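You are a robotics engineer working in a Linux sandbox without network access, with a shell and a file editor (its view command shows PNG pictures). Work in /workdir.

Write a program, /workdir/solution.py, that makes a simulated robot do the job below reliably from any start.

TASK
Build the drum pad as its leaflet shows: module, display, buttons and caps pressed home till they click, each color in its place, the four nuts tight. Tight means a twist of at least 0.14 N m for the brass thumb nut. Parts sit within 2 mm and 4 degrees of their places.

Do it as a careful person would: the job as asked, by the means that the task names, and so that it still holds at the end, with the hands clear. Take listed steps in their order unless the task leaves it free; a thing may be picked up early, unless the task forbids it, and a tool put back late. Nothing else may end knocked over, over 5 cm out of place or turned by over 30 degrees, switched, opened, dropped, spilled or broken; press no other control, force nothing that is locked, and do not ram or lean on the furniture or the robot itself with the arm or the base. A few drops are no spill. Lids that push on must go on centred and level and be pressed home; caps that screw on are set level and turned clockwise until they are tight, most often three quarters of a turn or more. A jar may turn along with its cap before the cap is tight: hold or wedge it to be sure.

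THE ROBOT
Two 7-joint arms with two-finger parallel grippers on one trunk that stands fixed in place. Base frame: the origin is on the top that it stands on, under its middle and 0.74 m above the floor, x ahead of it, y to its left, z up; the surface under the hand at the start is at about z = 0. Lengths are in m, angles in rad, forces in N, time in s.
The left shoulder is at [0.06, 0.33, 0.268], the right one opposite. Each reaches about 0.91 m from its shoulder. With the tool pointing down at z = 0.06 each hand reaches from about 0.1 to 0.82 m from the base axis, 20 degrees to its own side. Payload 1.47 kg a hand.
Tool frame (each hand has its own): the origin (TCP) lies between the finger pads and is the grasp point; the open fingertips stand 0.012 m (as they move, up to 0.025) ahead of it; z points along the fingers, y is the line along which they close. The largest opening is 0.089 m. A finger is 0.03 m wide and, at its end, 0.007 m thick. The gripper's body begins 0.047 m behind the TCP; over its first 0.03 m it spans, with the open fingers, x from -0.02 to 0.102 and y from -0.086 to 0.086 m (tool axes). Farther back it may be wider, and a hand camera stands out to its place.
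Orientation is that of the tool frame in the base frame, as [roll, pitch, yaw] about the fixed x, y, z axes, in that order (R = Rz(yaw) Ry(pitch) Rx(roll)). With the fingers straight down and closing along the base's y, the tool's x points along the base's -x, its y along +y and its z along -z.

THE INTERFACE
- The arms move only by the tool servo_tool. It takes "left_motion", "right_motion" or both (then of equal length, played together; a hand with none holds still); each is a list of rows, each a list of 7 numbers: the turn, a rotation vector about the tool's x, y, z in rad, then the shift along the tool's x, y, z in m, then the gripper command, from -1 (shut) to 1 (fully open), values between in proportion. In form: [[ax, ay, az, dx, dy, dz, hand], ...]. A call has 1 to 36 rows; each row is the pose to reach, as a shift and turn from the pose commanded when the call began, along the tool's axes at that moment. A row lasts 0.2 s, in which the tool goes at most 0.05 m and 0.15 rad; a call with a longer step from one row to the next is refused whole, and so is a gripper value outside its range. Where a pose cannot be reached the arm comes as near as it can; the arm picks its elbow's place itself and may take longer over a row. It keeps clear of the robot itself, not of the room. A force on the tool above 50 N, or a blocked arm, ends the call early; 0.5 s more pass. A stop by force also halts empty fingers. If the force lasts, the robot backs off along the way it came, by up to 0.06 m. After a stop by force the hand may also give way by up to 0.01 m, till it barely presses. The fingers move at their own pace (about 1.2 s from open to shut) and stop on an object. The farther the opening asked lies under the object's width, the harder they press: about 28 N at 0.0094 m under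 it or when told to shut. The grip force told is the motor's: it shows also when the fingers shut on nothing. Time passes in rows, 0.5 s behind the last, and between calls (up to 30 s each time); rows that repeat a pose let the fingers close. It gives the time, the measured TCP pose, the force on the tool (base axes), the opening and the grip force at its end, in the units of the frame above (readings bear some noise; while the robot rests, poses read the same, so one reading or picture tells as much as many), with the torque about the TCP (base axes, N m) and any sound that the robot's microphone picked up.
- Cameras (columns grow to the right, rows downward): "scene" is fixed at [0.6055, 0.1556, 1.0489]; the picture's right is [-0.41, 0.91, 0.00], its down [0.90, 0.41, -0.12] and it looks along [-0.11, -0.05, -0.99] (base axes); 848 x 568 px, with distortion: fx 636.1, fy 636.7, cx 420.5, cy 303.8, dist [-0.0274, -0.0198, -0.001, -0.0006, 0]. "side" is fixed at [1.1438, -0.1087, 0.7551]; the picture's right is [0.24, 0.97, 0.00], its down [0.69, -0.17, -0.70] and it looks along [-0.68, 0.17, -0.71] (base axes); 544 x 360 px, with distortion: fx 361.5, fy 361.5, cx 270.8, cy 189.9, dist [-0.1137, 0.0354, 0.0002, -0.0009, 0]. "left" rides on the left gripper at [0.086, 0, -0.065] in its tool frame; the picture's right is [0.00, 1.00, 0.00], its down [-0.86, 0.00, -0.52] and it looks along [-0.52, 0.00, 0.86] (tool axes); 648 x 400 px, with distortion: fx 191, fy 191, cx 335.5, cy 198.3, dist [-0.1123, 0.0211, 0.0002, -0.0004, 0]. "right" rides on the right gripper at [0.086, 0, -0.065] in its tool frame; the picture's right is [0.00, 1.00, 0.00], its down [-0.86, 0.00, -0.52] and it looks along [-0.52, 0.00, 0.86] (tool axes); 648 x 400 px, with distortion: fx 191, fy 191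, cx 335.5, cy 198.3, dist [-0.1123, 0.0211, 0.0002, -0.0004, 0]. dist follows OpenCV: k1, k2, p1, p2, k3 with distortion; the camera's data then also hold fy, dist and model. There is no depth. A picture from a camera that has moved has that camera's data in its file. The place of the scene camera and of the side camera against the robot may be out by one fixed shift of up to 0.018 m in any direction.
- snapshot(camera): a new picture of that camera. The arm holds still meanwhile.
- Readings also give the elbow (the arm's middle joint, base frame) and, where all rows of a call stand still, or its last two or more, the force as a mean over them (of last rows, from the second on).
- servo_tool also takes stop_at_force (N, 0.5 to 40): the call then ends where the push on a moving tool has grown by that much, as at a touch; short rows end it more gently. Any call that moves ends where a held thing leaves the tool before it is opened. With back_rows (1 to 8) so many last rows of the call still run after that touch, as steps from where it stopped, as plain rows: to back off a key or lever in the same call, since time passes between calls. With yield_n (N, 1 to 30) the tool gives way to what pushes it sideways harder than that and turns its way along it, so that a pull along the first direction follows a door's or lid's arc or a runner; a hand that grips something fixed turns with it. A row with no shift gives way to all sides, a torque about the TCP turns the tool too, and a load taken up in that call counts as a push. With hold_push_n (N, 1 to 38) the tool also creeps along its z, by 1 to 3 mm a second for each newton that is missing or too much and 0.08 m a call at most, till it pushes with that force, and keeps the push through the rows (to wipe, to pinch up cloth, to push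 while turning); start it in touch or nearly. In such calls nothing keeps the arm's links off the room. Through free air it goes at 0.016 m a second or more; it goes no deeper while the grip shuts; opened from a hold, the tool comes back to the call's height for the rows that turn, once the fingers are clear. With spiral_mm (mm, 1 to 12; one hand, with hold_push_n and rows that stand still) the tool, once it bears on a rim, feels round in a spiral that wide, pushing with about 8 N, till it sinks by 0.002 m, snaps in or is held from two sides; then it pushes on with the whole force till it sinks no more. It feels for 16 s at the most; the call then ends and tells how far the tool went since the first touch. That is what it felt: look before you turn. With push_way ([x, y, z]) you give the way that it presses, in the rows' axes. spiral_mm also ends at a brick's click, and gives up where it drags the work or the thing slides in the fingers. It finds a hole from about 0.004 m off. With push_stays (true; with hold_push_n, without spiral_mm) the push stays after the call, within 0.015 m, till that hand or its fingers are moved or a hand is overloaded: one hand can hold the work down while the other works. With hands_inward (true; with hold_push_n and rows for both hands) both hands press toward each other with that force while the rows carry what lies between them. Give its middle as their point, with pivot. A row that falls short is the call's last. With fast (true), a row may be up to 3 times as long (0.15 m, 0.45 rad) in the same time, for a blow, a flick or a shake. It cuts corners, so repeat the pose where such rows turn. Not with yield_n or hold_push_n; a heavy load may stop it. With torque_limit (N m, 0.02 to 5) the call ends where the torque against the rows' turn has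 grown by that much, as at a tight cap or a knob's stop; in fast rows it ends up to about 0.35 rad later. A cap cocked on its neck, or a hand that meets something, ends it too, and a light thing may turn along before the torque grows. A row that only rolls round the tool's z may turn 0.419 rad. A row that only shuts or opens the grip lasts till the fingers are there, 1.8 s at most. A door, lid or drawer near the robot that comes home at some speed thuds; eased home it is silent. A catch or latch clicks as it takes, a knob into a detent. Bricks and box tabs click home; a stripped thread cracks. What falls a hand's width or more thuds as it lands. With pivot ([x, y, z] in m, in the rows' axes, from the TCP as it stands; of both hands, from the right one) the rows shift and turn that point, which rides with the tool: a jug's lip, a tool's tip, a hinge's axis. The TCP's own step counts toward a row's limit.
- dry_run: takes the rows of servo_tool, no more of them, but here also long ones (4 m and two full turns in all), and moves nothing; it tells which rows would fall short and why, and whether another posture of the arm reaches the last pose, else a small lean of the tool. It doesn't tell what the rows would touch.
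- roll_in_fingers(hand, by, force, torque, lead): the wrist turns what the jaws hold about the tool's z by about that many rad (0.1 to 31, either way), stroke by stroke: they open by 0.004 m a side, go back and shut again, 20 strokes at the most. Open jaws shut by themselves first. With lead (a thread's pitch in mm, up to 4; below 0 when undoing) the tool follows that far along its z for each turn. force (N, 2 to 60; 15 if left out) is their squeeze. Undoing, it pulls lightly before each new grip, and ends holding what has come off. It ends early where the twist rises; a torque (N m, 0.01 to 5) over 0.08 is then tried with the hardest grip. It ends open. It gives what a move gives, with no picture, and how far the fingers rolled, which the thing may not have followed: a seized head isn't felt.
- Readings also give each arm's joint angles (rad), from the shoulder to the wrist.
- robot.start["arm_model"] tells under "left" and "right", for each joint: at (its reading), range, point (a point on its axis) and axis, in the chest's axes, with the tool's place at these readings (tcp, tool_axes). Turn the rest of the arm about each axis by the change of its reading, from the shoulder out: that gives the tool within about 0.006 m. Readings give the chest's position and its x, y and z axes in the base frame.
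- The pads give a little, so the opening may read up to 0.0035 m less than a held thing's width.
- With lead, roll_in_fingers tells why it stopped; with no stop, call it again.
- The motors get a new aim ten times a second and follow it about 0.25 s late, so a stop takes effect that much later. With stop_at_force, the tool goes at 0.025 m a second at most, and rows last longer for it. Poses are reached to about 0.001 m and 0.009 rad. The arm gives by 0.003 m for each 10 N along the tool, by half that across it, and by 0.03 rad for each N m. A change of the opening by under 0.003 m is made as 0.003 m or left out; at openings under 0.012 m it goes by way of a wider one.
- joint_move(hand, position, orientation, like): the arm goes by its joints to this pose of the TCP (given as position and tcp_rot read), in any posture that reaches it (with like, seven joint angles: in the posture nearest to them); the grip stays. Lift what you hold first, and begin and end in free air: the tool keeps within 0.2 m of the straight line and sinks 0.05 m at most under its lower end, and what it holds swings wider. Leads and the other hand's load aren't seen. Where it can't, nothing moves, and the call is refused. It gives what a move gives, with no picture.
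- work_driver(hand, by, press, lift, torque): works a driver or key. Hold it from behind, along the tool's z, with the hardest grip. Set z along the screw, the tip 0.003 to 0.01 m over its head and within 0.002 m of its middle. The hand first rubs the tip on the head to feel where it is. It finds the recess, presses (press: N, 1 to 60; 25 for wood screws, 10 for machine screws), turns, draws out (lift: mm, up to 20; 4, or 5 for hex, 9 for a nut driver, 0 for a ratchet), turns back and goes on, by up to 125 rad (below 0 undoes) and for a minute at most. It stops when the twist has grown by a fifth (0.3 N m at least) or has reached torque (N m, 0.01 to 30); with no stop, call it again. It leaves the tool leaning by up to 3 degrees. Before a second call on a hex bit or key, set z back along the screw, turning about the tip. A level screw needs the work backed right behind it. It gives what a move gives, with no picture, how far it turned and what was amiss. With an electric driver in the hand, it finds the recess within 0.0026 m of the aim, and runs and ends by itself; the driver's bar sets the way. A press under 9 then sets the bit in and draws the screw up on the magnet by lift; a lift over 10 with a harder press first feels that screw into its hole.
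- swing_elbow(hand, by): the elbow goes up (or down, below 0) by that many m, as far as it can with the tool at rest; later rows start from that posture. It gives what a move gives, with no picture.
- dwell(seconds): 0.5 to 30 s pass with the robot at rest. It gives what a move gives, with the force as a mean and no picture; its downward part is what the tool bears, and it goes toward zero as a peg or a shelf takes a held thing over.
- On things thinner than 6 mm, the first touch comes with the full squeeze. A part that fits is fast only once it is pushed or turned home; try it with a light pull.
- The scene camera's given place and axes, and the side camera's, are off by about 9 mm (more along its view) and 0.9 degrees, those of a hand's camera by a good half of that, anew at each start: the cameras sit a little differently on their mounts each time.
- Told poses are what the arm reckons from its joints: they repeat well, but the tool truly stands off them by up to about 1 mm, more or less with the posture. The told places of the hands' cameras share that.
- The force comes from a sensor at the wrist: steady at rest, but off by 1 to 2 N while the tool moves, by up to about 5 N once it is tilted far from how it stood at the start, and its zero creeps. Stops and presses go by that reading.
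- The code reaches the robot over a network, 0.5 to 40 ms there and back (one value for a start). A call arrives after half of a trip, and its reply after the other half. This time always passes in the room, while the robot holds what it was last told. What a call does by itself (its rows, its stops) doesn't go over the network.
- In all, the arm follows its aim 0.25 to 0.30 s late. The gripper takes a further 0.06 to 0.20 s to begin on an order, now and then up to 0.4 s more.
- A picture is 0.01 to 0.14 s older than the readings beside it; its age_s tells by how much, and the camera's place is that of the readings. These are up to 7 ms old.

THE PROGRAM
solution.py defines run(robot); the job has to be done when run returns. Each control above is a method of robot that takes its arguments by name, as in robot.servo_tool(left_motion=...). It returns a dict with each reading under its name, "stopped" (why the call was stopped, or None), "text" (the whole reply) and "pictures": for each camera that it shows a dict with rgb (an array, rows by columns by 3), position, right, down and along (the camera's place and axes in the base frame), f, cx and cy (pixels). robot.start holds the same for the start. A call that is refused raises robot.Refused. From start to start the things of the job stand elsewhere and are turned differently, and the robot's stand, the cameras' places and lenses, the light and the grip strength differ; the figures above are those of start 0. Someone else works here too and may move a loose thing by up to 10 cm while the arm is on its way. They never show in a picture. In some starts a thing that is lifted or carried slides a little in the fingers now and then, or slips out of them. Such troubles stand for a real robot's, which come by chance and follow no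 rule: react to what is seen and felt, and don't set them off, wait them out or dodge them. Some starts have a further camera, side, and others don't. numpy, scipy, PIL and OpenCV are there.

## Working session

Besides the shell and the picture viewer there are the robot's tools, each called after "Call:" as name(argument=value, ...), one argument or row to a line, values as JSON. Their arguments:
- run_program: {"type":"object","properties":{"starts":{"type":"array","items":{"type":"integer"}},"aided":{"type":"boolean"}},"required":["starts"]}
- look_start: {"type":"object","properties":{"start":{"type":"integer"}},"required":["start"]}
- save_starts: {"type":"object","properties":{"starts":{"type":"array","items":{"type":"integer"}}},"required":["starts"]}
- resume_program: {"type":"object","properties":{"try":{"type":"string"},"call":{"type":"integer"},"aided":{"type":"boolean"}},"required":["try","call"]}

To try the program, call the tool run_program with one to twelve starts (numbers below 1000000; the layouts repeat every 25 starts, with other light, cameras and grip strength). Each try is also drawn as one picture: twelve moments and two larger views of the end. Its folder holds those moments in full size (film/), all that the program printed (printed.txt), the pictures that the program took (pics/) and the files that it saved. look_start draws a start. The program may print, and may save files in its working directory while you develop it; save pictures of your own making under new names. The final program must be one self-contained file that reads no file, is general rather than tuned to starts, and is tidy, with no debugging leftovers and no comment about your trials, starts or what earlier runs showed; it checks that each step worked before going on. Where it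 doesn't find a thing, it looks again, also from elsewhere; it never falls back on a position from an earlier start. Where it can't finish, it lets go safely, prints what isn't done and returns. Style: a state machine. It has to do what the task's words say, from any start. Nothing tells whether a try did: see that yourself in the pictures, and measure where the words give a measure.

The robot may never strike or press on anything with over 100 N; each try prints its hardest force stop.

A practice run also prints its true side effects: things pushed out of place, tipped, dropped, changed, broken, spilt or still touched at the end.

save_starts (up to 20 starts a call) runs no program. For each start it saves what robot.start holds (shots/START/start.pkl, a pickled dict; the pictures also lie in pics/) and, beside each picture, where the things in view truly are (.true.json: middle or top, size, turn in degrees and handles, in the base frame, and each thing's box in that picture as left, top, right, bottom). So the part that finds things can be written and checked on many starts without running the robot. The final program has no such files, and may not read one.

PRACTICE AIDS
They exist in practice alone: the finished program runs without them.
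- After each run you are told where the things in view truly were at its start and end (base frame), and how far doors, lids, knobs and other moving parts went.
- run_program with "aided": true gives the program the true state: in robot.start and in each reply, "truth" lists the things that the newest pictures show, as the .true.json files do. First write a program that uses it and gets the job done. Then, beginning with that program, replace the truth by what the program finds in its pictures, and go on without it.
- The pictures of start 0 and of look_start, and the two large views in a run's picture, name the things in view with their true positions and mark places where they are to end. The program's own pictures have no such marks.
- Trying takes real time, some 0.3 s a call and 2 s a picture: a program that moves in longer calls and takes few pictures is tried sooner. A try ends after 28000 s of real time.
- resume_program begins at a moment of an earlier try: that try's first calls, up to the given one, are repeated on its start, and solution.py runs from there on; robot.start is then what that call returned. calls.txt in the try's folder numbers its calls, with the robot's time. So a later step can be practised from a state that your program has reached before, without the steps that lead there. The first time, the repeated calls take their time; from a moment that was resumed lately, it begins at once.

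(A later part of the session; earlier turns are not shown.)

```bash
cd /workdir && cat src/f_bench.py src/e_parts.py
```

```text
# ------------------------------------------------------------------------------------------------
# What stands on the table
# ------------------------------------------------------------------------------------------------

class Relief:
    """Heights above the table, in cells of 1 mm. Called with points, it gives those there."""

    CORNER = np.array([-0.7, -0.35])

    def __init__(self, mat, heights=None):
        self.mat, self.wider = mat, {}
        self.heights = np.zeros((900, 1400), np.uint16) if heights is None else heights

    def cells(self, points):
        cells = (self.mat.local(points)[..., :2] - self.CORNER) / MM + 0.5
        return np.clip(cells, 0, np.array(self.heights.shape[::-1]) - 1).astype(np.int32)

    def __call__(self, points):
        cells = self.cells(points)
        return self.heights[cells[..., 1], cells[..., 0]] * (0.1 * MM)

    def with_blocks(self, blocks):
        """With these boxes on it, each given with the pose of its frame."""
        heights = self.heights.copy()
        corners = [pose(box_points(*box, 1)) for pose, box in blocks]
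        for points in sorted(corners, key=lambda points: points[:, 2].max()):
            cv2.fillConvexPoly(heights, cv2.convexHull(self.cells(points)),
                               round(points[:, 2].max() / (0.1 * MM)))
        return Relief(self.mat, np.maximum(heights, self.heights))

    def with_parts(self, parts):
        heights = self.heights.copy()
        for part in parts:
            skin = part.skin
            np.maximum.at(heights, tuple(self.cells(skin).T[::-1]),
                          np.maximum(skin[:, 2] / (0.1 * MM), 0).astype(np.uint16))
        return Relief(self.mat, heights)

    def widened(self, by):
        """With everything wider on all sides by so many mm, or narrower."""
        if by not in self.wider:
            disc = cv2.getStructuringElement(cv2.MORPH_ELLIPSE, (2 * abs(by) + 1,) * 2)
            change = cv2.dilate if by > 0 else cv2.erode
            self.wider[by] = Relief(self.mat, change(self.heights, disc))
        return self.wider[by]


def search_kit(scene):
    """Rough poses of the three panels from the scene camera."""
    def search(name, centre, radius, yaws, cell):
        centre = np.r_[centre[:2], PANELS[name].rest]
        return search_panel(PANELS[name], scene, centre, radius, yaws, cell)

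    case = search("case", (0.45, 0), 0.35, np.arange(0, 180, 2) * DEG, 4 * MM)
    if case.R[:2, 1] @ case.p[:2] > 0:
        case = Pose.flat(case.p, case.yaw + np.pi)
    yaws = case.yaw + np.array([-4, 0, 4, 176, 180, 184]) * DEG
    return {"case": case, **{name: search(name, case.p, 0.42, yaws, 3 * MM)
                             for name in ("board", "plate")}}


def align_scene(scene, rough, panels):
    """Corrects the scene camera's place so that it shows the panels where they were measured."""
    case = panels["case"]
    edges = np.vstack([placed(PANELS[name].edges, case.inverse() * pose)
                       for name, pose in panels.items()])
    true, seen = (np.array([poses[name].p @ [1, 1j, 0] for name in panels])
                  for poses in (panels, rough))
    twist = np.angle(np.vdot(true - true.mean(), seen - seen.mean()))
    shown, _ = fit_edges(edges, Pose.flat(rough["case"].p, case.yaw + twist), [scene],
                         np.array([0.03] * 5 + [0.1]), (8, 6, 4, 3, 2, 1.5, 1.5))
    scene.told = case * shown.inverse() * scene.told


def search_leaflet(scene, case):
    """The pose of the leaflet's foot. It stands behind the case, whiter than what's around it."""
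    points = LEAFLET_EDGES[:, :3]
    inward = unit(points.mean(0) - points) * 9 * MM
    u, v = np.meshgrid(np.arange(-0.25, 0.25, 0.006), np.arange(0.12, 0.3, 0.004))
    feet = case.at_height(0)(np.c_[u.ravel(), v.ravel(), np.zeros(u.size)])
    white, best = scene.rgb.min(2), []
    for angle in np.arange(-30, 31, 1.5) * DEG:
        axes = turn(UP * (case.yaw + angle))
        inner, outer = (scene.project(feet[:, None] + (points + side * inward) @ axes.T)
                        for side in (1, -1))
        seen = scene.sample(inner, scene.clear) & scene.sample(outer, scene.clear)
        contrast = np.clip(scene.sample(inner, white) - scene.sample(outer, white), -40, 50)
        scores = (contrast * seen).sum(1)
        best.append((scores.max(), Pose(feet[scores.argmax()], axes)))
    return fit_edges(LEAFLET_EDGES, max(best, key=lambda b: b[0])[1], [scene], LEVEL, (4, 3, 2))[0]


class Bench:
    """The mat, the leaflet, the panels, the loose parts and the parts that are fitted."""

    def __init__(self, panels, leaflet):
        self.panels, self.rests, self.leaflet = dict(panels), dict(panels), leaflet
        self.mat = panels["case"].at_height(0)
        self.stands = [(panels[name].at_height(0), box)
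                       for name in panels for box in PANELS[name].stand]
        self.loose, self.fitted, self.mounted, self.fallen = [], [], {}, set()
        self.update()

    @property
    def case(self):
        return self.panels["case"]

    def update(self):
        """Brings the ground up to date with the panels."""
        for name, place in self.mounted.items():
            self.panels[name] = self.case * place
        blocks = [(pose, box) for name, pose in self.panels.items() for box in PANELS[name].blocks]
        blocks += [(self.leaflet, box) for box in LEAFLET_BLOCKS]
        self.ground = Relief(self.mat).with_blocks([(self.mat, MAT_BLOCK)] + self.stands + blocks)

    def obstacles(self, but=None):
        fitted = [part.at(self.case * part.pose) for part in self.fitted]
        return self.ground.with_parts([part for part in self.loose if part is not but] + fitted)

    def outline(self, name, view):
        """The edges that a view should show of a panel; of the case, with what is mounted in it.

        Where a side of the mounted plate faces the camera, its lower edge is the one that shows.
        """
        places = {name: Pose(), **(self.mounted if name == "case" else {})}
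        top = "plate" if "plate" in places else name
        edges = np.vstack([placed(PANELS[key].edges, places[key])
                           for key in places if top != "plate" or key == top])
        if "plate" in self.mounted:
            to_eye = self.case.local(view.camera.p) - edges[:, :3]
            facing = (np.cross(edges[:, 3:], UP) * to_eye).sum(1) > 0
            edges[facing & ~PANELS[top].covers(Pose(), edges[:, :3], -2 * MM), 2] -= 4 * MM
        for part in self.fitted:
            if part.kind in ("button", "cap"):
                edges = edges[apart(edges[:, :3], part.pose.p) > 0.014]
        points = self.panels[name](edges[:, :3])
        rays = points + np.arange(0.007, 0.08, 0.002)[:, None, None] * unit(view.camera.p - points)
        in_sight = (self.obstacles().widened(2)(rays) < rays[..., 2] + MM).all(0)
        return edges[in_sight | (name in self.fallen)], top, places[top]

    def locate(self, view, name="case", freedom=LIFTED, spot=(0, 0, 0)):
        """Finds a panel again, most exactly at a spot of its frame. Gives its pose as seen."""
        (edges, top, place), old = self.outline(name, view), self.panels[name]
        fallen = name in self.fallen
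        freedom = ADRIFT if fallen else freedom
        pose, share = fit_edges(edges, old, [view], freedom, (8, 5) * fallen + (4, 2.5, 1.5, 1.2))
        if share < 0.65:
            yaws = self.panels[top].yaw + np.arange(-40, 41, 2) * DEG
            rough = search_panel(PANELS[top], view, self.panels[top].p, 0.11, yaws, 2 * MM)
            again = fit_edges(edges, rough * place.inverse(), [view], freedom)
            pose, share = max((pose, share), again, key=lambda fit: fit[1])
        if share < 0.45:
            raise Setback(f"the {name} doesn't show where it was")
        ray = pose(spot) - view.camera.p
        point = view.camera.p + ray * (old(spot)[2] - view.camera.p[2]) / ray[2]
        self.panels[name] = pose if fallen else Pose.flat(point, pose.yaw) * Pose(np.negative(spot))
        self.update()
        return pose

    def find_again(self, name, scene):
        """Finds roughly where a panel has fallen, in the scene camera's picture."""
        self.panels[name] = search_panel(PANELS[name], scene, np.r_[self.case.p[:2], 0.04], 0.42,
                                         np.arange(0, 360, 4) * DEG, 3 * MM)
        self.fallen.add(name)
        self.update()

    def measure_fallen(self, name, views):
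        pose, share = find_fallen_panel(name, views, self.panels[name]) if views else (None, 0)
        if share < 0.45:
            raise Setback("it is nowhere to be seen")
        self.panels[name] = pose
        self.update()

    def in_the_way(self, name):
        """Whether a loose panel lies on the case or against it."""
        points = self.panels[name](PANELS[name].edges[:, :3])
        return name in self.fallen and PANELS["case"].covers(self.case, points, 0.01).any()

    def renew(self, found, views, centre, radius, wanted):
        """Replaces the loose parts that the views show by those found, up to the numbers wanted."""
        def stays(point):
            unseen = apart(point, centre) > radius or len(self.showing(views, point)) < 2
            return unseen and all(apart(point, new.pose.p) > 0.014 for new in found)

        kept = [part for part in self.loose if stays(part.pose.p)]
        self.loose, wanted = [], list(wanted)
        for part in sorted(found + kept, key=lambda part: -part.score - 0.1 * (part in found)):
            if (part.kind, part.colour) in wanted:
                wanted.remove((part.kind, part.colour))
                self.loose.append(part)

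    def paint(self, view):
        (u0, v0, _), (u1, v1, z) = MAT_BLOCK + np.array([[4, 4, 0], [-4, -4, 0]]) * MM
        if not view.tints:
            paint(view, self.mat(np.mgrid[u0:u1:3 * MM, v0:v1:3 * MM, z:z:1j].reshape(3, -1).T))
        return view

    def showing(self, views, point):
        """Those of the views that show point and what is around it, the sharpest first."""
        nearby = point + box_points((-0.012, -0.012, 0), (0.012, 0.012, 0.012), 0.012)
        shown = []
        for view in views:
            ray = point + np.arange(0.012, 0.3, 0.002)[:, None] * unit(view.camera.p - point)
            if view.sees(nearby).mean() > 0.85 and (self.ground(ray) < ray[:, 2] + 3 * MM).all():
                shown.append(view)
        return sorted(shown, key=lambda view: -sharpness(view, point))[:5]

    def find_parts(self, views, centre, radius, lost, steps, laid, leeway):
        """The loose parts within radius of centre.

        One of the colours lost may also lie on a panel, or stand in the seat of one of the steps,
        and has leeway added to its score. laid is a part as the hand has laid it down there.
        """
        seats = {step: self.case * step.place for step in steps}
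        grid = ground_grid(centre, radius + 0.05, 3 * MM, 0)
        grid[..., 2] = self.ground.widened(-4)(grid) + 9 * MM
        found = [part.at(self.case * part.pose) for part in self.fitted]
        for _, colour, point in blobs(views, grid, 3 * MM):
            u, v, _ = self.mat.local(point)
            taken = any(np.linalg.norm(part.skin - point, axis=1).min() < 0.009
                        for part in found if part.colour == colour)
            built_on = self.ground(point) > MAT + MM or any(
                PANELS[name].covers(pose, point, 4 * MM) for name, pose in self.panels.items())
            on_table = abs(u) <= 0.58 and -0.26 < v < 0.24 and point[2] <= 0.075
            if (taken or not on_table or apart(point, centre) > radius + 0.02
                    or (built_on and colour not in lost)):
                continue
            shown = self.showing(views, point)
            part = len(shown) > 1 and identify(colour, point, self.ground, shown, seats, laid,
                                               leeway * (colour in lost))
            if part and part.score > 0.27:
                found.append(part)
        kept = found[:len(self.fitted)]
        for part in sorted(found[len(kept):], key=lambda part: -part.score):
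            if all(np.linalg.norm(part.pose.p - other.pose.p) > 0.016 for other in kept):
                kept.append(part)
        return [part for part in kept[len(self.fitted):] if apart(part.pose.p, centre) < radius]


# ------------------------------------------------------------------------------------------------
# Finding the small parts
# ------------------------------------------------------------------------------------------------

EVEN = np.array([1.2 * MM, 1.2 * MM, 1e-5, 1e-4, 1e-4, 0.1])
ASKEW = np.array([1.2 * MM, 1.2 * MM, 1.2 * MM, 0.12, 0.12, 0.12])
SEATED = np.array([0.6 * MM, 0.6 * MM, 1.5 * MM, 0.02, 0.02, 0.03])
GRASPED = np.array([1.2 * MM, 1e-5, 1e-5, 1e-4, 1e-4, 0.1])
SEEN_SHORT = {"button": 0.65 * MM, "nut": 0.3 * MM, "display": 0.3 * MM}


class Part:
    """A small part as it was seen.

    score tells how well its shape suited the pictures, and lead by how much better than any other
    guess. freedom is how far a fit may move it, and nothing of it shows below the height floor.
    """

    def __init__(self, kind, colour, pose, overturned=False):
        self.kind, self.colour, self.pose, self.overturned = kind, colour, pose, overturned
        self.shape = OVERTURNED[kind][0] if overturned else SHAPES[kind]
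        self.tint = "slate" if overturned else colour
        self.score, self.lead, self.freedom, self.floor = 0.0, 0.0, EVEN, -np.inf

    def at(self, pose):
        moved = copy.copy(self)
        moved.pose = pose
        return moved

    def edges(self, view):
        edges, bold = self.shape.edges(self.pose.local(view.camera.p))
        edges = placed(edges, self.pose)
        seen = view.sees(edges[:, :3]) & (edges[:, 2] > self.floor)
        return edges[seen], bold[seen]

    @property
    def skin(self):
        return self.pose(self.shape.skin)


def ramp(value, low, high):
    return np.clip((value - low) / (high - low), 0, 1).astype(np.float32)


def fill_glare(tints, rgb):
    """Gives each burnt-out patch of a picture the colour that shows at its fringe."""
    burnt = rgb[..., :2].min(2) > 238
    patches, _ = ndimage.label(ndimage.binary_dilation(burnt, iterations=2))
    for colour in ROW + ("brass",):
        shares = np.bincount(patches.ravel(), tints[colour].ravel()) / np.bincount(patches.ravel())
        fill = burnt * ramp(shares, 0.05, 0.15)[patches]
        tints[colour], tints["white"] = np.maximum(tints[colour], fill), tints["white"] * (1 - fill)


def paint(view, mat):
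    """Gives a view its layers: how much each pixel has each colour, and the edges' directions."""
    pixels = view.project(mat[view.sees(mat)])
    over_mat = np.zeros_like(view.clear)
    over_mat[tuple(pixels.T[::-1].astype(int))] = 1
    over_mat = cv2.morphologyEx(over_mat, cv2.MORPH_CLOSE, np.ones((11, 11)))
    wood = view.sample(pixels)
< truncated lines 301-307 >
... backdrop = cv2.medianBlur(view.rgb[..., 2].astype(np.uint8), 91 if view.arm else 61)
    gleam = np.log((rgb[..., 2] + 6) / (backdrop + 6.0))
    grey = ramp(c, 0.04, 0.13) * ramp(c, 0.6, 0.4) * ramp(abs(a + 0.1), 0.35, 0.2)
    gold = ramp(c, -0.12, -0.35) * ramp(a, -0.45, -0.3) * ramp(a + 0.2 * c, 0.3, 0.15)
    vivid = gold * c ** 4 + 1e-6
    hue, weight = (cv2.GaussianBlur(x, (0, 0), 2) for x in (vivid * (a + 0.2 * c), vivid))
    warm = ramp(hue / weight, -0.16, -0.06)
    blue = ramp(c, 0.36, 0.6) * ramp(a, -0.05, -0.25)
    tints = {
        "red": ramp(a, 0.2, 0.55) * ramp(c, -0.15, 0.05) * ramp(c, 0.7, 0.5),
        "green": ramp(a, -0.3, -0.6) * ramp(c, 0.25, 0.05), "blue": blue,
        "yellow": gold * (1 - 0.6 * warm), "brass": gold * (0.4 + 0.6 * warm),
        "white": grey * ramp(gleam + 0.5 * over_mat, 0.1, 0.33),
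        "slate": np.maximum(blue, grey * ramp(gleam, -0.25, -0.6))}
    fill_glare(tints, rgb)
    view.tints = {colour: (255 * tint).astype(np.uint8) for colour, tint in tints.items()}
    view.shade = g.copy()
    shades = np.stack([0.5 * g, a, 1.3 * c], -1)
    dx, dy = (cv2.Sobel(shades, -1, *order, scale=1 / 8) for order in ((1, 0), (0, 1)))
    field = np.stack([(dx * dx - dy * dy).sum(2), 2 * (dx * dy).sum(2)], -1)
    field /= np.linalg.norm(field, axis=2, keepdims=True) + 0.028 ** 2
    view.fields = [cv2.GaussianBlur(field * view.clear[..., None], (0, 0), s) for s in (0.6, 1.5)]


def sharpness(view, point):
    """Pixels a mm at point, counting less toward the picture's rim."""
    local = view.camera.local(point)
    return view.focus[0] * MM / np.linalg.norm(local, axis=-1) * np.sqrt(abs(unit(local)[..., 2]))


def shifted_points(part, points, steps):
    """Points of the part after each small shift and turn of it."""
    reach = points @ part.pose.R.T
    return part.pose.p + steps[:, None, :3] + reach + np.cross(steps[:, None, 3:], reach)


def hole_merit(part, view, steps):
    """For each step, whether the end that faces the view is dark in its middle as it should be."""
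    eye = unit(part.pose.local(view.camera.p))
    end = np.sign(eye[2])
    reach = around(5.5, 6) + UP * end * part.shape.height / 2
    points = shifted_points(part, reach, steps)
    shades = view.sample(view.project(points), view.shade)
    dark = ramp(np.median(shades[:, 1:], axis=1) - shades[:, 0], 0.08, 0.4)
    merit = 2 * dark - 1 if end in part.shape.holes else -dark
    return merit * ramp(abs(eye[2]), 0.25, 0.55) * view.sees(points[0]).all()


def suit(part, views, steps=np.zeros((1, 6)), blur=False):
    """For each small shift and turn of the part, how well its edges suit the pictures."""
    total, weight = np.zeros(len(steps)), 1e-9
    for view in views:
        edges, bold = part.edges(view)
        if not bold.any():
            continue
        points, scale = edges[:, :3], sharpness(view, part.pose.p)
        ways = np.concatenate([np.broadcast_to(np.eye(3)[:, None], (3,) + points.shape),
                               np.cross(np.eye(3)[:, None], points - part.pose.p),
                               [edges[:, 3:], 0 * points]])
        pixels = view.project(points + 1e-4 * ways)
        slopes = (pixels[:7] - pixels[7]) / 1e-4
        normal = unit(slopes[6])[:, ::-1] * [1, -1]
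        double = np.c_[normal[:, 0] ** 2 - normal[:, 1] ** 2, 2 * normal.prod(1)]
        pixels = pixels[7] + np.tensordot(steps, slopes[:6], 1)
        merit = np.einsum("sek,ek->s", view.sample(pixels, view.fields[blur]), double)
        for side in (1, -1):
            beside = pixels[:, bold] + side * (1.3 + 1.2 * scale * blur) * normal[bold]
            merit += side * view.tint(beside, part.tint).sum(1)
        middle = (pixels[:, bold] + pixels.mean(1, keepdims=True)) / 2
        merit += 0.5 * (view.tint(middle, part.tint) - 0.7).sum(1)
        if part.shape.holes and not blur:
            merit += 5 * hole_merit(part, view, steps)
        total += merit * scale
        weight += (bold.sum() + 0.3 * (~bold).sum()) * scale
    return total / weight / 2


SCATTER = np.random.default_rng(0).standard_normal((5, 150, 6)) * np.sign(np.arange(150))[:, None]


def unrest(part, ground, steps):
    """For each step, by how much the part would sink into the ground or lack support."""
    points = shifted_points(part, part.shape.skin[::3], steps)
    sunk = (ground.widened(-3)(points) - points[..., 2]).max(1)
    gaps = points[..., 2] - ground.widened(3)(points)
    sides = [(points[0] - part.pose.p) @ level(a * 60 * DEG) > 2 * MM for a in range(6)]
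    hanging = np.max([gaps[:, side].min(1) for side in sides], 0)
    return np.maximum(sunk - 0.8 * MM, 0) + np.maximum(hanging - MM, 0)


def improve(part, views, spread, ground=None):
    """The part moved, within a few times spread, to where it suits the pictures best."""
    def merit(steps, blur):
        scores = suit(part, views, steps, blur)
        return scores - 40 * unrest(part, ground, steps) if ground else scores

    for scatter, size in zip(SCATTER, (1, 0.7, 0.5, 0.3, 0.15)):
        steps = scatter * spread * size
        if not part.shape.box:
            steps[:, 3:] -= np.outer(steps[:, 3:] @ part.pose.axis, part.pose.axis)
        part = part.at(part.pose.nudged(steps[np.argsort(-merit(steps, size > 0.5))[:5]].mean(0)))
    part.score = float(merit(np.zeros((1, 6)), False)[0])
    return part


def polish(part, views, freedom, reaches=(1.5, 1)):
    """The part fitted to a fraction of a pixel."""
    start = part.pose
    for reach in reaches:
        pose, edges = part.pose, [e[bold] for e, bold in map(part.edges, views)]
        traced = [view.trace(e, reach) for view, e in zip(views, edges)]
        points = [pose.local(e[:, :3]) for e in edges]
        moved = start.step_to(pose)

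        def residuals(step):
            return np.concatenate([edge_misfit(view, pose.nudged(step)(p), t)
                                   for view, p, t in zip(views, points, traced)])

        part = part.at(pose.nudged(
            least_squares(residuals, 6, lambda s: (moved + s) / freedom, 0.5, 2)))
    return part


def turn_to_tab(part, views):
    """A display turned so that its gold tab lies where the pictures show it; others as they are."""
    if part.kind != "display" or part.overturned:
        return part
    angles = np.arange(0, 360, 2) * DEG
    spots = part.pose(np.array([9, 10.5, 12])[:, None, None] * MM * level(angles - np.pi / 2)
                      + UP * (part.shape.height / 2 + 0.7 * MM))
    gold = sum((view.sample(view.project(spots)) @ [1, 0, -0.8]).sum(0).clip(0)
               * sharpness(view, part.pose.p) for view in views)
    gold = ramp(gold - np.median(gold), *np.array([0.3, 0.7]) * (np.ptp(gold) + 1))
    return part.at(part.pose * Pose.flat((0, 0, 0), heading(gold @ level(angles))))


def groove(part, view):
    """How deep a dark ring shows on the near side of the part's top, as around a nut's collar."""
    eye = unit(part.pose.local(view.camera.p))
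    ways = level(heading(eye) + np.linspace(-0.8, 0.8, 7))
    spots = np.arange(4, 8.6, 0.5)[:, None, None] * MM * ways + UP * part.shape.height / 2
    shades = view.sample(view.project(part.pose(spots)), view.shade).mean(1)
    rims = np.minimum(np.maximum.accumulate(shades), np.maximum.accumulate(shades[::-1])[::-1])
    return (rims - shades).max() * (eye[2] > 0.3)


def spill(part, view):
    """How much a cap's colour goes on around it, as it does if it is a piece of a larger part."""
    beyond = part.pose.p + ring(0, 0, 0, 16, 16)[:, :3] @ view.camera.R.T
    return view.tint(view.project(beyond), part.tint).mean()


def discoloured(part, view):
    """The share of the display or the module that the view shows in another colour than its own."""
    foot, sketch = part.pose * Pose(-UP * part.shape.height / 2), np.zeros_like(view.clear)
    eye = foot.local(view.camera.p)
    for points, blue in sorted(PIECES[part.kind], key=lambda p: -abs(p[0][:, 2].mean() - eye[2])):
        pixels = view.project(foot(points)).round().astype(np.int32)
        cv2.fillConvexPoly(sketch, cv2.convexHull(pixels), 1 + blue)
    inside = sketch * view.clear > 0
    bluish = ramp(view.rgb[inside] @ [-1.05, 0, 1], 5, 25)
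    return np.abs(bluish + 1 - sketch[inside]).sum() / (inside.sum() + 1)


def in_fingers(part, view):
    """The pose of a held part in the tool's frame, as the hand's view shows it.

    The pads square the module's flat sides, so its turn is known better than it can be seen.
    """
    views = [view.in_tool_frame()]
    freedom = GRASPED * [1, 1, 1, 1, 1, 0.001 if part.kind == "module" else 1]
    fit = improve(part, views, freedom)
    if part.shape.holes:
        upturned = improve(part.at(part.pose * Pose(R=turn([np.pi, 0, 0]))), views, freedom)
        fit = upturned if upturned.score > fit.score - 0.05 else fit
    reaches = (6, 4, 2.5, 1.5, 1) if part.shape.box else (4, 2.5, 1.5, 1)
    pose = polish(fit, views, 2 * freedom, reaches).pose
    return pose.shifted([SEEN_SHORT.get(part.kind, 0), 0, 0])


def attitudes(part, askew):
    """The ways in which such a part can rest on even ground, or askew against a step."""
    kind, yaws = part.kind, np.arange(0, 360, 15) * DEG
    if part.overturned:
        return [Rotation.from_euler("ZXZ", [a, tilt * DEG, roll * DEG]).as_matrix()
                for tilt, roll in OVERTURNED[kind][1] for a in yaws]
    if part.shape.box:
        leans = [turn(level(a) * 25 * DEG) for a in yaws[::4]] if askew else [np.eye(3)]
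        return [lean @ turn(UP * a) for lean in leans for a in yaws]
    lying = (84, 65, 108) if kind == "button" else (90, 55, 125)
    tipped = ([(25, yaws[::3]), (155, yaws[::3]), (lying[1], yaws), (lying[2], yaws)] if askew
              else [(0, [0]), (180, [0]), (lying[0], yaws)])
    return [turn(UP * a) @ turn([0, tilt * DEG, 0]) for tilt, headings in tipped for a in headings]


def alike(a, b, angle=40 * DEG):
    """Whether two parts are of one kind and turned much the same way."""
    axes = slice(0 if a.shape.box else 2, 3)
    return a.kind == b.kind and (a.pose.R * b.pose.R).sum(0)[axes].min() > np.cos(angle)


def match(guess, ground, views):
    """The likeliest poses near a guess for such a part at rest on the ground."""
    shape, point = guess.shape, guess.pose.p
    size = np.abs(shape.skin).max()
    ticks = np.arange(-8, 9) * 2 * MM
    shifts = np.array([(x, y, 0, 0, 0, 0) for x in ticks for y in ticks
                       if np.hypot(x, y) < 0.6 * size + 2 * MM])
    levels = np.unique(ground(point + ring(0, 0, 0, size / MM + 6, 16)[:, :3]))
    fits = []
    for askew in (False, True) if len(levels) > 1 and not guess.overturned else (False,):
        rough = []
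        for axes in attitudes(guess, askew):
            part = guess.at(Pose(point, axes).at_height(shape.depth(axes)))
            points = shifted_points(part, shape.skin[::3], shifts)
            rises = np.maximum((ground.widened(-3)(points) - points[..., 2]).max(1), levels[0])
            if not askew:
                rises = levels[np.abs(rises[:, None] - levels).argmin(1)]
            steps = shifts + np.outer(rises, [0, 0, 1, 0, 0, 0])
            scores = suit(part, views[:3], steps, True)
            part.pose, part.score = part.pose.nudged(steps[scores.argmax()]), scores.max()
            rough.append(part)
        starts, most = [], 8 if guess.overturned else 4
        for part in sorted(rough, key=lambda part: -part.score):
            if len(starts) < most and part.score > 0.2 and not any(alike(part, s) for s in starts):
                starts.append(part)
        for part in starts:
            part.freedom = ASKEW if askew else EVEN
            fit = improve(part, views, part.freedom, ground)
            fit.score -= 0.025 * askew + 0.13 * fit.overturned
            if fit.kind == "cap":
                fit.score -= 0.7 * min(spill(fit, view) for view in views)
            if fit.kind == "nut":
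                fit.score -= np.mean([groove(fit, view) for view in views])
                fit.score -= 0.05 * (fit.pose.tilt < 35 * DEG)
            fits.append(fit)
    return fits


def match_either_way(kind, colour, point, ground, views):
    """A list of the likeliest pose for the display or the module, upright or overturned."""
    def merit(fit):
        return fit.score - 2 * np.mean([discoloured(fit, view) for view in views])

    guesses = [Part(kind, colour, Pose(point), overturned) for overturned in (False, True)]
    return sorted((fit for guess in guesses for fit in match(guess, ground, views)), key=merit)[-1:]


def match_seat(kind, colour, seat, ground, views):
    """The likeliest poses for such a part that has dropped into that seat."""
    part = Part(kind, colour, seat)
    part.freedom, part.floor = SEATED, ground.widened(-4)(seat.p) - MM
    return [improve(part.at(seat.raised(rise * MM)), views, SEATED) for rise in (1, 5, 9)]


def blobs(views, grid, cell):
    """Places on a grid of points where the views agree on a colour, the clearest first."""
    weights = [view.sees(grid) * sharpness(view, grid) ** 2 for view in views]
    pixels = [view.project(grid) for view in views]
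    found = []
    for colour in KINDS:
        share = sum(w * view.tint(p, colour)
                    for view, w, p in zip(views, weights, pixels)) / (sum(weights) + 0.05)
        core = ndimage.gaussian_filter(share, 4 * MM / cell)
        rise = core - 0.8 * ndimage.gaussian_filter(share, 20 * MM / cell)
        peaks = (rise == ndimage.maximum_filter(rise, int(18 * MM / cell))) & (rise > 0.2)
        found += list(zip(rise[peaks], itertools.repeat(colour), grid[peaks]))
    return sorted(found, key=lambda blob: -blob[0])


def identify(colour, point, ground, views, seats, laid, leeway):
    """The part of that colour near point, on the ground or in one of the free seats, or None.

    The kind that belongs in those seats has leeway added to its score.
    """
    sought = {step.kind: step.colour for step in seats
              if step.kind in OVERTURNED and colour in step.shades}
    fits = [fit for kind in KINDS[colour] if kind not in sought
            for fit in match(Part(kind, colour, Pose(point)), ground, views)]
    for kind in sought:
        fits += match_either_way(kind, sought[kind], point, ground, views)
    fits += [fit for step, seat in seats.items()
             if step.kind in KINDS[colour] and apart(seat.p, point) < 0.02
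             for fit in match_seat(step.kind, colour, seat, ground, views)]
    if not fits:
        return None
    for fit in fits:
        fit.score += leeway * any(step.kind == fit.kind for step in seats)
        if laid and alike(fit, laid) and apart(fit.pose.p, laid.pose.p) < 0.025:
            fit.score += 0.1
    best = max(fits, key=lambda fit: fit.score)
    best.lead = best.score - max([fit.score for fit in fits if not alike(fit, best)], default=0)
    best = polish(turn_to_tab(best, views), views, best.freedom, (1.5, 1, 1))
    best.floor = -np.inf
    return best
```

```bash
cd /workdir && cat e6.py dev.py t76.py t147.py; grep -v "^ *$" runs/041_start66/out.txt | head -80 | cut -c1-220
```

```text
def PREP(job):
    job.todo=[STEPS[k] for k in(4,5,6,7,16,17,18,19,8,9,10)];f=Planner.for_part;wall=[]
    def for_part(P,part,step,moves):
        b=P.bench
        if wall:wall.pop();b.stands.pop();b.update()
        if not moves and 50*DEG<part.pose.tilt<130*DEG:
            yaw=heading(part.pose.axis)+(45 if len(job.todo)%2 else 140)*DEG;e=((part.skin-part.pose.p)@level(yaw)).max()/MM
            wall.append((Pose.flat(part.pose.p,yaw).at_height(0),block(e+12,0,20,120,0,53)));b.stands.append(wall[0]);b.update()
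        return f(P,part,step,moves)
    Planner.for_part=for_part
    c=Planner.clearing
    def clearing(P,part):
        L=P.bench.loose;P.bench.loose=[q for q in L if q is part or apart(q.pose.p,part.pose.p)>.055];o=c(P,part);P.bench.loose=L
        log('ANYHOW',desc(o[1]),o[1] and (o[1].opening/MM,(o[1].pick.local(part.pose.p)/MM).round(),(part.pose.axis@o[1].pick.R).round(2)));return o
    Planner.clearing=clearing
    g=Job.inspect
    def inspect(job):
        if wall:wall.pop();job.bench.stands.pop();job.bench.update()
        if job.part.pose.tilt<20*DEG and not job.moves or job.part.pose.tilt>150*DEG and not job.moves or job.setbacks>2:return skip
        o=g(job)
        return skip if job.plan and job.moves and job.setbacks==0 else o
    def skip():
        log('SKIP',job.todo[0],job.moves,job.setbacks)
        if job.part in job.bench.loose:job.bench.loose.remove(job.part);job.bench.fitted.append(job.part.at(job.bench.case.inverse()*job.part.pose))
        job.todo.pop(0);job.setbacks=job.states=job.moves=0;job.part=None;return job.choose
    Job.inspect=inspect
STOP=lambda job,name: job.robot.clock>420


# ---- development only: recorder ----
import pickle, time, traceback, os
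OUT = open('out.txt', 'w')
np.set_printoptions(suppress=True, linewidth=200)
def log(*a):
    print(*[np.round(x, 4) if isinstance(x, (np.ndarray, float)) else x for x in a], file=OUT, flush=True)
def print(*a, file=None, **k): OUT.write(" ".join(map(str, a)) + "\n"); OUT.flush()
def things(o):
    T=o.get('truth',[]);return T['things'] if isinstance(T,dict) else T
class Recorder:
    def __init__(s, robot):
        s._r = robot; s.start = robot.start; s.Refused = robot.Refused; s.f = open('rec.pkl', 'wb'); s.last = robot.start; s.n = 0; s.clock = 0; s.truth=[]
        pickle.dump(('start', {}, s.slim(robot.start)), s.f); s.t0 = time.time()
    def slim(s, o):
        o = dict(o)
        if o.get('pictures'): o['pictures'] = {c: {k: (cv2.imencode('.png', np.asarray(v,np.uint8))[1] if k == 'rgb' else v) for k, v in p.items()} for c, p in o['pictures'].items()}
        return o
    def __getattr__(s, name):
        def call(**kw):
            s.n += 1
            try:
                o = getattr(s._r, name)(**kw)
            except s._r.Refused as e:
                pickle.dump((name, kw, ('refused', str(e))), s.f); s.f.flush(); log('  REFUSED', name, str(e)); raise
            pickle.dump((name, kw, s.slim(o)), s.f); s.f.flush(); s.last = o; s.clock = o.get('clock', s.clock)
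            if name == 'snapshot': s.truth = things(o)
            ex = {k[:22]+(k[-9:] if 'leant' in k else ''): str(v)[:100].replace('the force on the tool changed by as much as','F').replace(' (right hand)','').replace(' (left hand)','') for k, v in o.items() if v is not None and not k.startswith('stopped in') and not (name=='swing_elbow' and 'out of reach' in k) and k not in ('text', 'taken', 'pictures', 'truth', 'clock', 'chest position', 'chest axes') and not k.startswith(('left_', 'right_', 'left joints', 'right joints', 'hardest', 'stops so'))}
            side = kw.get('hand') or ('left' if 'left_motion' in kw else 'right')
            opts = {k: v for k, v in kw.items() if not k.endswith('motion') and k not in ('fast','position','orientation','like','hand')}
            if name != 'snapshot': log('     #%d %.1f %s %s n%d' % (s.n, s.clock, side[0], name[:5], len(kw.get(side + '_motion', []))), (np.array(o[side + '_position']) * 1000).round(1), 'w%.1f' % (o[side + '_gripper_width'] * 1000), 'F', o[side + '_ft_force'], 'Tz', o[side + '_ft_torque'][2], 'q3', o[side + '_joint angles'][2], opts or '', ex or '')
            else: log('     #%d look' % s.n, kw['camera'])
            return o
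        return call
def desc(p):
    if not p:return 'NONE'
    a=pointing_angles(p.pick.R);b=pointing_angles(p.put.R)
    return '%s %s c%.1f pick(l%d r%d) put(l%d R%.2f)'%(p.arm.side[0],'FIT' if p.final else 'stage',p.cost,a[1]/DEG,a[2]/DEG,b[1]/DEG,apart(p.put.p,p.arm.shoulder))
def versus(robot, pose, word):
    T=[t for t in robot.truth if word in t['name']]
    if not T: return ''
    t=min(T,key=lambda t:np.linalg.norm(pose.p-t['centre']));e=(pose.p-t['centre'])/MM
    return '' if np.linalg.norm(e)>25 else 'ERR %s tilt %.1f/%s yaw %.2f'%(e.round(2),pose.tilt/DEG,t['tilt'],wrap(pose.yaw-t['yaw']*DEG)/DEG)
class Saver(pickle.Pickler):
    def persistent_id(s, o):
        if isinstance(o, Recorder): return 'robot'
        if isinstance(o, Relief): return 'relief'
class Loader(pickle.Unpickler):
    def persistent_load(s, k): return s.robot if k == 'robot' else None
    def find_class(s, m, n): return globals()[n] if n in globals() and not m.startswith(('numpy','builtins','copy')) else super().find_class(m, n)
def load_job(path, robot):
    L = Loader(open(path, 'rb')); L.robot = robot; job, name = L.load()
    job.todo=STEPS[len(STEPS)-len(job.todo):]
    job.handed_over=getattr(job,"handed_over",False);job.misses=getattr(job,"misses",0)
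    if job.bench:
        job.bench.update()
        for p in job.bench.loose+job.bench.fitted+[job.part]:
            if p:p.overturned=getattr(p,'overturned',False);p.tint=getattr(p,'tint',p.colour);p.shape=OVERTURNED[p.kind][0] if p.overturned else SHAPES[p.kind]
    return job, name
STATES = [n for n in ('survey choose search inspect take_panel put_back fit_panel check_panel take_part set_down fit_part fasten press screw check_nut recover finish').split() if hasattr(Job, n)]
def instrument():
    import sys, types
    if __name__ not in sys.modules or getattr(sys.modules[__name__], 'Job', None) is not Job:
        m = types.ModuleType(__name__); m.__dict__.update(globals()); sys.modules[__name__] = m
    os.makedirs('st', exist_ok=True)
    def wrapped(name, f):
        def state(job):
            r = job.robot
            if name not in ('choose','fasten'):
                log('STATE #%d %.1f %s %s wall %d' % (r.n, r.clock, name, job.step, time.time() - r.t0))
                with open('st/%d_%s.pkl' % (r.n, name), 'wb') as o: Saver(o).dump((job, name))
            if globals().get('STOP') and STOP(job, name): return None
            try: nxt = f(job)
            except Setback as e: log('SETBACK', job.step, e); raise
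            if name == 'survey': log('  parts', len(job.bench.loose), 'bias', [(a.bias/MM).round(1) for a in job.arms])
            if name == 'inspect' and job.part: log('  part sc %.2f lead %.2f tilt %d' % (job.part.score, job.part.lead, job.part.pose.tilt / DEG), desc(job.plan), versus(r, job.part.pose, job.part.kind))
            return nxt
        return state
    for n in STATES: setattr(Job, n, wrapped(n, getattr(Job, n)))
    f0 = Job.lower_in
    def lower_in(job, *a):
        k = job.step.kind
        log('  held', (job.held.p / MM).round(2), (turn_vector((job.seat*job.held.inverse()).R@job.plan.put.R.T) / DEG).round(2), versus(job.robot, job.arm.pose * job.held, k))
        for n in job.bench.mounted: log('  ', n, versus(job.robot, job.bench.panels[n], n))
        try: return f0(job, *a)
        finally: log('  height %.1f' % (job.height() / MM), 'clicked', job.arm.clicked, 'xy', (job.arm.pose.R.T@((job.arm.pose * job.held).p - job.seat.p) / MM).round(2)[:2])
    Job.lower_in = lower_in
    f2 = globals()['in_fingers']
    def in_fingers(part, view):
        o = f2(part, view); log('  in_fingers', (part.pose.step_to(o) * [1000,1000,1000,57.3,57.3,57.3]).round(1)[[0,5]]); return o
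    globals()['in_fingers'] = in_fingers
    f3 = Arm.press
    def press(arm, forces, floor):
        n = arm.robot.n; f3(arm, forces, floor); log('  pressed calls', arm.robot.n - n, 'over floor %.1f' % ((arm.pose.p[2] - floor) / MM), arm.clicked)
    Arm.press = press
    f1 = globals()['fit_edges']
    def fit_edges(*a, **k):
        o = f1(*a, **k); log('  fit_edges n%d share %.2f' % (len(a[0]), o[1]), (a[1].step_to(o[0]) * [1000,1000,1000,57.3,57.3,57.3]).round(2)); return o
    globals()['fit_edges'] = fit_edges
def run(robot):
    robot = Recorder(robot); instrument()
    try:
        if globals().get('RESUME'):
            job, name = load_job(RESUME, robot); robot.n = int(os.path.basename(RESUME).split('_')[0])
            s0 = Job.survey
            def first(job): Job.survey = s0; return getattr(job, name)
            Job.survey = first; job.run()
        else:
            job = Job(robot)
            if globals().get('PREP'): PREP(job)
            job.run()
    except Exception: log(traceback.format_exc()); raise
    log('END', robot.clock, 'real', int(time.time() - robot.t0), 'rss', __import__('resource').getrusage(0).ru_maxrss // 1024, len(job.todo))
import sys,pickle,numpy as np,cv2
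exec(open('lib.py').read());exec(open('dev.py').read().split("def versus")[0].replace("OUT = open('out.txt', 'w')","OUT=sys.stdout")); exec("class Saver"+open('dev.py').read().split("class Saver")[1].split("STATES =")[0])
import rec;Job.state=Job.choose
def state_views(d,st,calls):
    r=rec.load(d)
    class Rb: start=r[0][2]
    job,name=load_job(d+'/st/'+st,Rb);arms={a.side:a for a in job.arms};V=[]
    for k,(n,kw,o) in enumerate(r):
        if isinstance(o,tuple) or k>max(calls):continue
        if 'left_position' in o:
            for a in job.arms:a.read(o)
        if n=='snapshot' and k in calls:
            c=kw['camera'];v=View(rec.pic(o['pictures'][c]),arms.get(c));v.call=k;v.truth=things(o);V.append(v)
    return job,V
def crop(v,p,half=28,scale=5):
    x,y=v.project(p);return cv2.resize(cv2.getRectSubPix(v.rgb.astype(np.uint8),(2*half,2*half),(float(x),float(y))),None,fx=scale,fy=scale,interpolation=cv2.INTER_CUBIC)[...,::-1]
if __name__=='__main__':
    rows=[]
    for st,a,b in(('405_inspect.pkl',405,413),('792_inspect.pkl',792,804),('781_set_down.pkl',0,0)):
        if not a:continue
        import os
        st=min((f for f in os.listdir('runs/028_start127/st') if 'inspect' in f),key=lambda f:abs(int(f.split('_')[0])-a))
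        a=int(st.split('_')[0])
        job,V=state_views('runs/028_start127',st,range(a,a+13));p=job.part.pose.p
        print(st,[v.call for v in V],job.part.pose.axis.round(2),[(v.camera.p-p).round(3) for v in V])
        row=[crop(v,p) for v in V][:4];rows.append(np.hstack(row+[0*row[0]]*(4-len(row))))
    cv2.imwrite('v/a.png',np.vstack(rows))
exec(open("replay.py").read())
d='runs/041_start66';arms,b,V=survey(d);p=np.array([.694,.011,.009]);P=pics(d)
i=[k for k,(n,f) in enumerate(P) if 'scene' in f];rows=[]
for W in [V]+[[view(f,arms) for _,f in P[k:k+13]] for k in i[1:3]]:
    W[0].told=V[0].told;W=[b.paint(v) for v in W]
    grid=ground_grid(p,0.08,3*MM,0);grid[...,2]=b.ground.widened(-4)(grid)+9*MM
    for rise,c,pt in blobs(W,grid,3*MM):
        if apart(pt,p)<.03:
            sh=b.showing(W,pt);part=len(sh)>1 and identify(c,pt,b.ground,sh,{},None,0)
            print(c,round(rise,2),(pt/MM).round(),len(sh),part and (part.kind,round(part.score,2),round(part.pose.tilt/DEG),(part.pose.p/MM).round()))
    sh=b.showing(W,p);print([v.call for v in sh]);r=[x for v in sh[:4] for x in(crop(v,p,24,4),crop(v,p,24,4,v.tints['brass']))];rows.append(np.hstack(r+[0*r[0]]*(8-len(r))))
cv2.imwrite('v/a.png',np.vstack(rows))
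STATE #0 0.0 survey the brass nut at (-100, -72) wall 0
     #1 3.3 r servo n13 [ 304.  -444.   359.6] w88.8 F [0.2, 0.2, 0.5] Tz 0.0 q3 -0.131  
     #2 4.5 l joint n0 [386.4 254.8 286.7] w88.8 F [-0.1, -0.3, 0.7] Tz 0.0 q3 -0.597  
     #3 5.6 l joint n0 [386.9 254.9 287. ] w88.8 F [-0.1, -0.3, 0.4] Tz 0.0 q3 -0.347  
     #4 8.8 l servo n13 [304.7 444.3 360.6] w88.8 F [-0.3, -0.6, 0.3] Tz -0.01 q3 -0.045  
     #5 look scene
  fit_edges n80 share 0.62 [ 1.17 -0.67 -0.   -0.   -0.   -0.18]
     #6 13.5 r joint n0 [ 304.5 -444.   360.3] w88.8 F [0.1, 0.1, -0.2] Tz 0.01 q3 -0.335  
     #7 14.3 r servo n1 [ 358.9 -424.2  324.6] w88.8 F [0.2, 0.0, -0.5] Tz 0.0 q3 -0.281  
     #8 15.1 r servo n1 [ 404.2 -390.3  284.1] w88.8 F [0.0, 0.1, 0.0] Tz 0.01 q3 -0.192  
     #9 16.0 r joint n0 [ 403.8 -391.3  284.2] w88.8 F [0.0, 0.1, 0.2] Tz 0.0 q3 -0.323  
     #10 16.8 r servo n1 [ 431.9 -345.4  241.6] w88.8 F [0.1, 0.6, -0.9] Tz 0.0 q3 -0.209  
     #11 17.7 r joint n0 [ 432.5 -345.3  242. ] w88.8 F [-0.1, 0.3, 0.0] Tz 0.0 q3 -0.323  
     #12 19.3 r servo n4 [ 421.2 -234.9   97.2] w88.8 F [-0.1, 0.1, -0.2] Tz 0.01 q3 0.138  
     #13 look right
     #14 20.6 r servo n3 [ 383.2 -254.6   97.5] w88.8 F [0.2, 0.2, -0.2] Tz -0.02 q3 0.122  
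     #15 look right
     #16 21.6 r joint n0 [ 383.5 -254.4   97.6] w88.8 F [0.0, 0.2, 0.0] Tz -0.01 q3 0.045  
     #17 22.4 r servo n1 [ 442.4 -248.2   99.5] w88.8 F [0.4, 0.1, -0.2] Tz -0.02 q3 0.045  
     #18 23.2 r joint n0 [ 442.2 -248.    99.4] w88.8 F [0.2, -0.1, -0.2] Tz -0.01 q3 0.047  
     #19 24.0 r servo n1 [ 501.1 -247.   101. ] w88.8 F [0.0, 0.6, -0.2] Tz -0.03 q3 0.031  
     #20 25.0 r joint n0 [ 500.7 -247.3  101. ] w88.8 F [0.1, 0.0, -0.3] Tz 0.0 q3 -0.082  
     #21 25.9 r servo n2 [ 559.3 -251.7  102.6] w88.8 F [0.4, -0.1, -0.2] Tz -0.02 q3 -0.155  
     #22 look right
     #23 27.4 r servo n4 [ 487.9 -181.2  103.2] w88.8 F [0.1, 0.0, -0.4] Tz 0.0 q3 -0.119  
     #24 look right
     #25 29.6 r servo n3 [513.5 -79.2 107.4] w88.8 F [0.0, -0.2, -0.7] Tz 0.02 q3 -0.051  
     #26 look right
     #27 31.4 r servo n1 [490.7 -59.4 111.1] w88.8 F [0.0, 0.0, -0.4] Tz 0.0 q3 0.065  
     #28 32.3 r joint n0 [490.8 -59.5 111.2] w88.8 F [0.0, -0.2, -0.4] Tz 0.01 q3 0.065  
     #29 33.1 r servo n1 [469.9 -58.1 115.6] w88.8 F [0.3, -0.1, 0.1] Tz 0.0 q3 0.202  
     #30 34.0 r joint n0 [469.7 -57.4 115.6] w88.8 F [0.3, -0.1, -0.4] Tz 0.01 q3 0.054  
     #31 35.0 r servo n2 [456.2 -83.9 125.4] w88.8 F [-0.4, 0.1, -0.6] Tz -0.01 q3 0.108  
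     #32 35.9 r joint n0 [456.2 -83.9 125. ] w88.8 F [-0.1, -0.1, -0.1] Tz 0.0 q3 0.108  
     #33 36.7 r servo n1 [ 458.5 -107.1  130.3] w88.8 F [-0.3, 0.1, -0.4] Tz 0.0 q3 0.096  
     #34 37.6 r joint n0 [ 458.5 -107.3  130.2] w88.8 F [-0.1, 0.3, -0.3] Tz 0.0 q3 0.096  
     #35 38.5 r servo n1 [ 467.3 -142.5  134.4] w88.8 F [-0.3, -0.1, -0.6] Tz 0.0 q3 0.073  
     #36 39.5 r joint n0 [ 467.  -142.   134.4] w88.8 F [-0.2, 0.0, -0.3] Tz 0.01 q3 0.073  
     #37 40.3 r servo n1 [ 467.  -142.   134.4] w88.8 F [0.0, 0.3, -0.3] Tz 0.0 q3 0.073  
     #38 41.3 r joint n0 [ 467.  -142.   134.4] w88.8 F [0.2, 0.2, -0.2] Tz 0.0 q3 0.073  
     #39 look right
     #40 42.4 r joint n0 [ 467.  -142.   134.4] w88.8 F [-0.3, 0.0, -0.4] Tz 0.0 q3 0.073  
     #41 43.3 r servo n1 [ 461.5 -130.4  134.4] w88.8 F [-0.4, -0.5, -0.1] Tz 0.0 q3 0.08  
     #42 44.3 r joint n0 [ 461.5 -130.7  134.4] w88.8 F [-0.3, -0.2, -0.1] Tz 0.0 q3 0.08  
     #43 46.1 r servo n6 [430.  -76.9 134.7] w88.8 F [-0.1, 0.1, -0.2] Tz 0.0 q3 0.117  
     #44 look right
  fit_edges n212 share 0.95 [ 0.14  2.17  5.92  0.48 -0.56 -0.51]
  fit_edges n212 share 0.94 [-1.58  0.14  5.95  0.56 -0.43 -0.59]
  fit_edges n212 share 0.63 [-1.82  2.13  6.17  0.42 -0.07  0.94]
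  fit_edges n212 share 0.22 [ 0.65  0.13 -1.07 -0.07 -2.83  0.14]
  fit_edges n212 share 0.63 [ 0.17  0.12  0.22  0.44 -0.11 -0.55]
  fit_edges n212 share 0.26 [0.78 1.79 0.07 0.68 0.3  0.56]
  fit_edges n212 share 0.59 [ 2.2  -1.87 -5.62  0.39 -0.53 -0.54]
  fit_edges n212 share 0.65 [-1.56  1.96  5.64  0.62  0.96 -0.65]
  fit_edges n212 share 0.28 [ 0.1   0.19  0.58 -2.4   2.5  -1.  ]
  fit_edges n212 share 0.65 [ 0.41 -0.05 -0.31  0.65  0.95  0.86]
  fit_edges n212 share 0.31 [-0.31  0.53  0.56 -0.53  1.32  0.05]
  fit_edges n212 share 0.55 [ 2.44 -0.08 -4.35  0.21 -2.79  0.71]
  fit_edges n212 share 0.95 [ 0.14  2.17  5.92  0.48 -0.56 -0.51]
  fit_edges n212 share 0.94 [-1.58  0.14  5.95  0.56 -0.43 -0.59]
  fit_edges n184 share 0.46 [ 3.82 -0.51 -0.4  -0.1   4.   -0.9 ]
  fit_edges n184 share 0.55 [ 1.64  0.63 -1.44 -0.07 -0.63 -2.19]
  fit_edges n184 share 0.98 [ 1.07  0.6  -0.11 -0.33  0.43 -1.04]
  fit_edges n184 share 0.47 [-0.8  -0.04  3.02 -0.12 -0.2   0.43]
  fit_edges n184 share 0.42 [-1.23  1.27 -1.06 -0.46 -0.31  0.35]
  fit_edges n184 share 0.90 [-0.48  0.55  0.98  0.41 -0.1   0.61]
     #45 48.9 r servo n1 [ 440.2 -147.6  168.2] w88.8 F [0.0, 0.1, -0.2] Tz 0.0 q3 0.044  
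     #46 49.8 r joint n0 [ 440.2 -147.5  168.1] w88.8 F [-0.1, 0.1, -0.4] Tz 0.0 q3 0.045  
     #47 50.6 r servo n1 [ 437.9 -217.5  202.2] w88.8 F [0.2, -0.4, -0.8] Tz 0.0 q3 -0.035  
     #48 51.5 r joint n0 [ 438.2 -217.1  202.4] w88.8 F [0.2, 0.2, -0.3] Tz 0.0 q3 -0.199  
     #49 53.1 r servo n1 [ 423.3 -284.9  238.9] w88.8 F [-0.1, -0.1, -0.2] Tz -0.01 q3 -0.265  
     #50 54.0 r joint n0 [ 423.4 -285.   238.8] w88.8 F [0.2, -0.3, 0.2] Tz 0.0 q3 -0.307  
     #51 54.9 r servo n1 [ 395.4 -347.4  276.8] w88.8 F [0.2, -0.1, -0.3] Tz 0.0 q3 -0.356  
     #52 55.7 r servo n1 [ 354.6 -401.   316.8] w88.8 F [0.1, -0.2, -0.3] Tz 0.0 q3 -0.407  
     #53 56.5 r servo n1 [ 305.  -442.9  360.1] w88.8 F [0.0, 0.1, -0.3] Tz 0.0 q3 -0.414  
     #54 58.1 r servo n1 [ 304.4 -443.8  359.7] w88.8 F [-0.2, 0.0, -0.4] Tz 0.0 q3 -0.419  
     #55 59.6 l servo n4 [402.1 260.7 177.1] w88.8 F [0.1, 0.1, 0.3] Tz 0.01 q3 0.476  
     #56 61.0 l joint n0 [402.2 261.1 177.3] w88.8 F [-0.3, 0.2, 0.6] Tz 0.0 q3 -0.021  
     #57 62.0 l servo n2 [405.2 205.  134.8] w88.8 F [-0.2, -0.4, 0.1] Tz 0.0 q3 0.087  
     #58 look left
```

```bash
cd /workdir && grep -E "STATE|SETBACK|SKIP|ANYHOW|part sc|parts|END|Setback" runs/041_start66/out.txt | cut -c1-200; ls runs/041_start66/st
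```

```text
STATE #0 0.0 survey the brass nut at (-100, -72) wall 0
  parts 11 bias [array([0. , 0. , 0.2]), array([-0.8,  1.2,  0.5])]
SKIP the brass nut at (-100, -72) 0 0
SKIP the brass nut at (100, 72) 0 0
SKIP the brass nut at (100, -72) 0 0
STATE #70 73.4 inspect the brass nut at (-100, 72) wall 244
STATE #83 120.9 search the brass nut at (-100, 72) wall 294
SETBACK the brass nut at (-100, 72) it is nowhere to be seen
Setback with the brass nut at (-100, 72): it is nowhere to be seen.
STATE #112 158.4 recover the brass nut at (-100, 72) wall 432
STATE #115 192.9 search the brass nut at (-100, 72) wall 457
SKIP the brass nut at (-100, 72) 0 1
SKIP the red cap at (-72, 52) 0 0
SKIP the yellow cap at (-38, 52) 0 0
SKIP the green cap at (38, 52) 0 0
STATE #147 221.5 inspect the blue cap at (72, 52) wall 533
ANYHOW NONE None
SETBACK the blue cap at (72, 52) there is no way to take it
Setback with the blue cap at (72, 52): there is no way to take it.
STATE #161 272.3 recover the blue cap at (72, 52) wall 586
STATE #166 283.2 inspect the blue cap at (72, 52) wall 594
  part sc 0.37 lead 0.05 tilt 90 NONE 
STATE #180 300.9 inspect the blue cap at (72, 52) wall 616
STATE #195 325.6 search the blue cap at (72, 52) wall 644
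SETBACK the blue cap at (72, 52) it is nowhere to be seen
Setback with the blue cap at (72, 52): it is nowhere to be seen.
STATE #225 360.0 recover the blue cap at (72, 52) wall 717
STATE #228 393.9 search the blue cap at (72, 52) wall 740
END 422.5 real 802 rss 372 4
0_survey.pkl
112_recover.pkl
115_search.pkl
147_inspect.pkl
161_recover.pkl
166_inspect.pkl
180_inspect.pkl
195_search.pkl
225_recover.pkl
228_search.pkl
70_inspect.pkl
83_search.pkl
```

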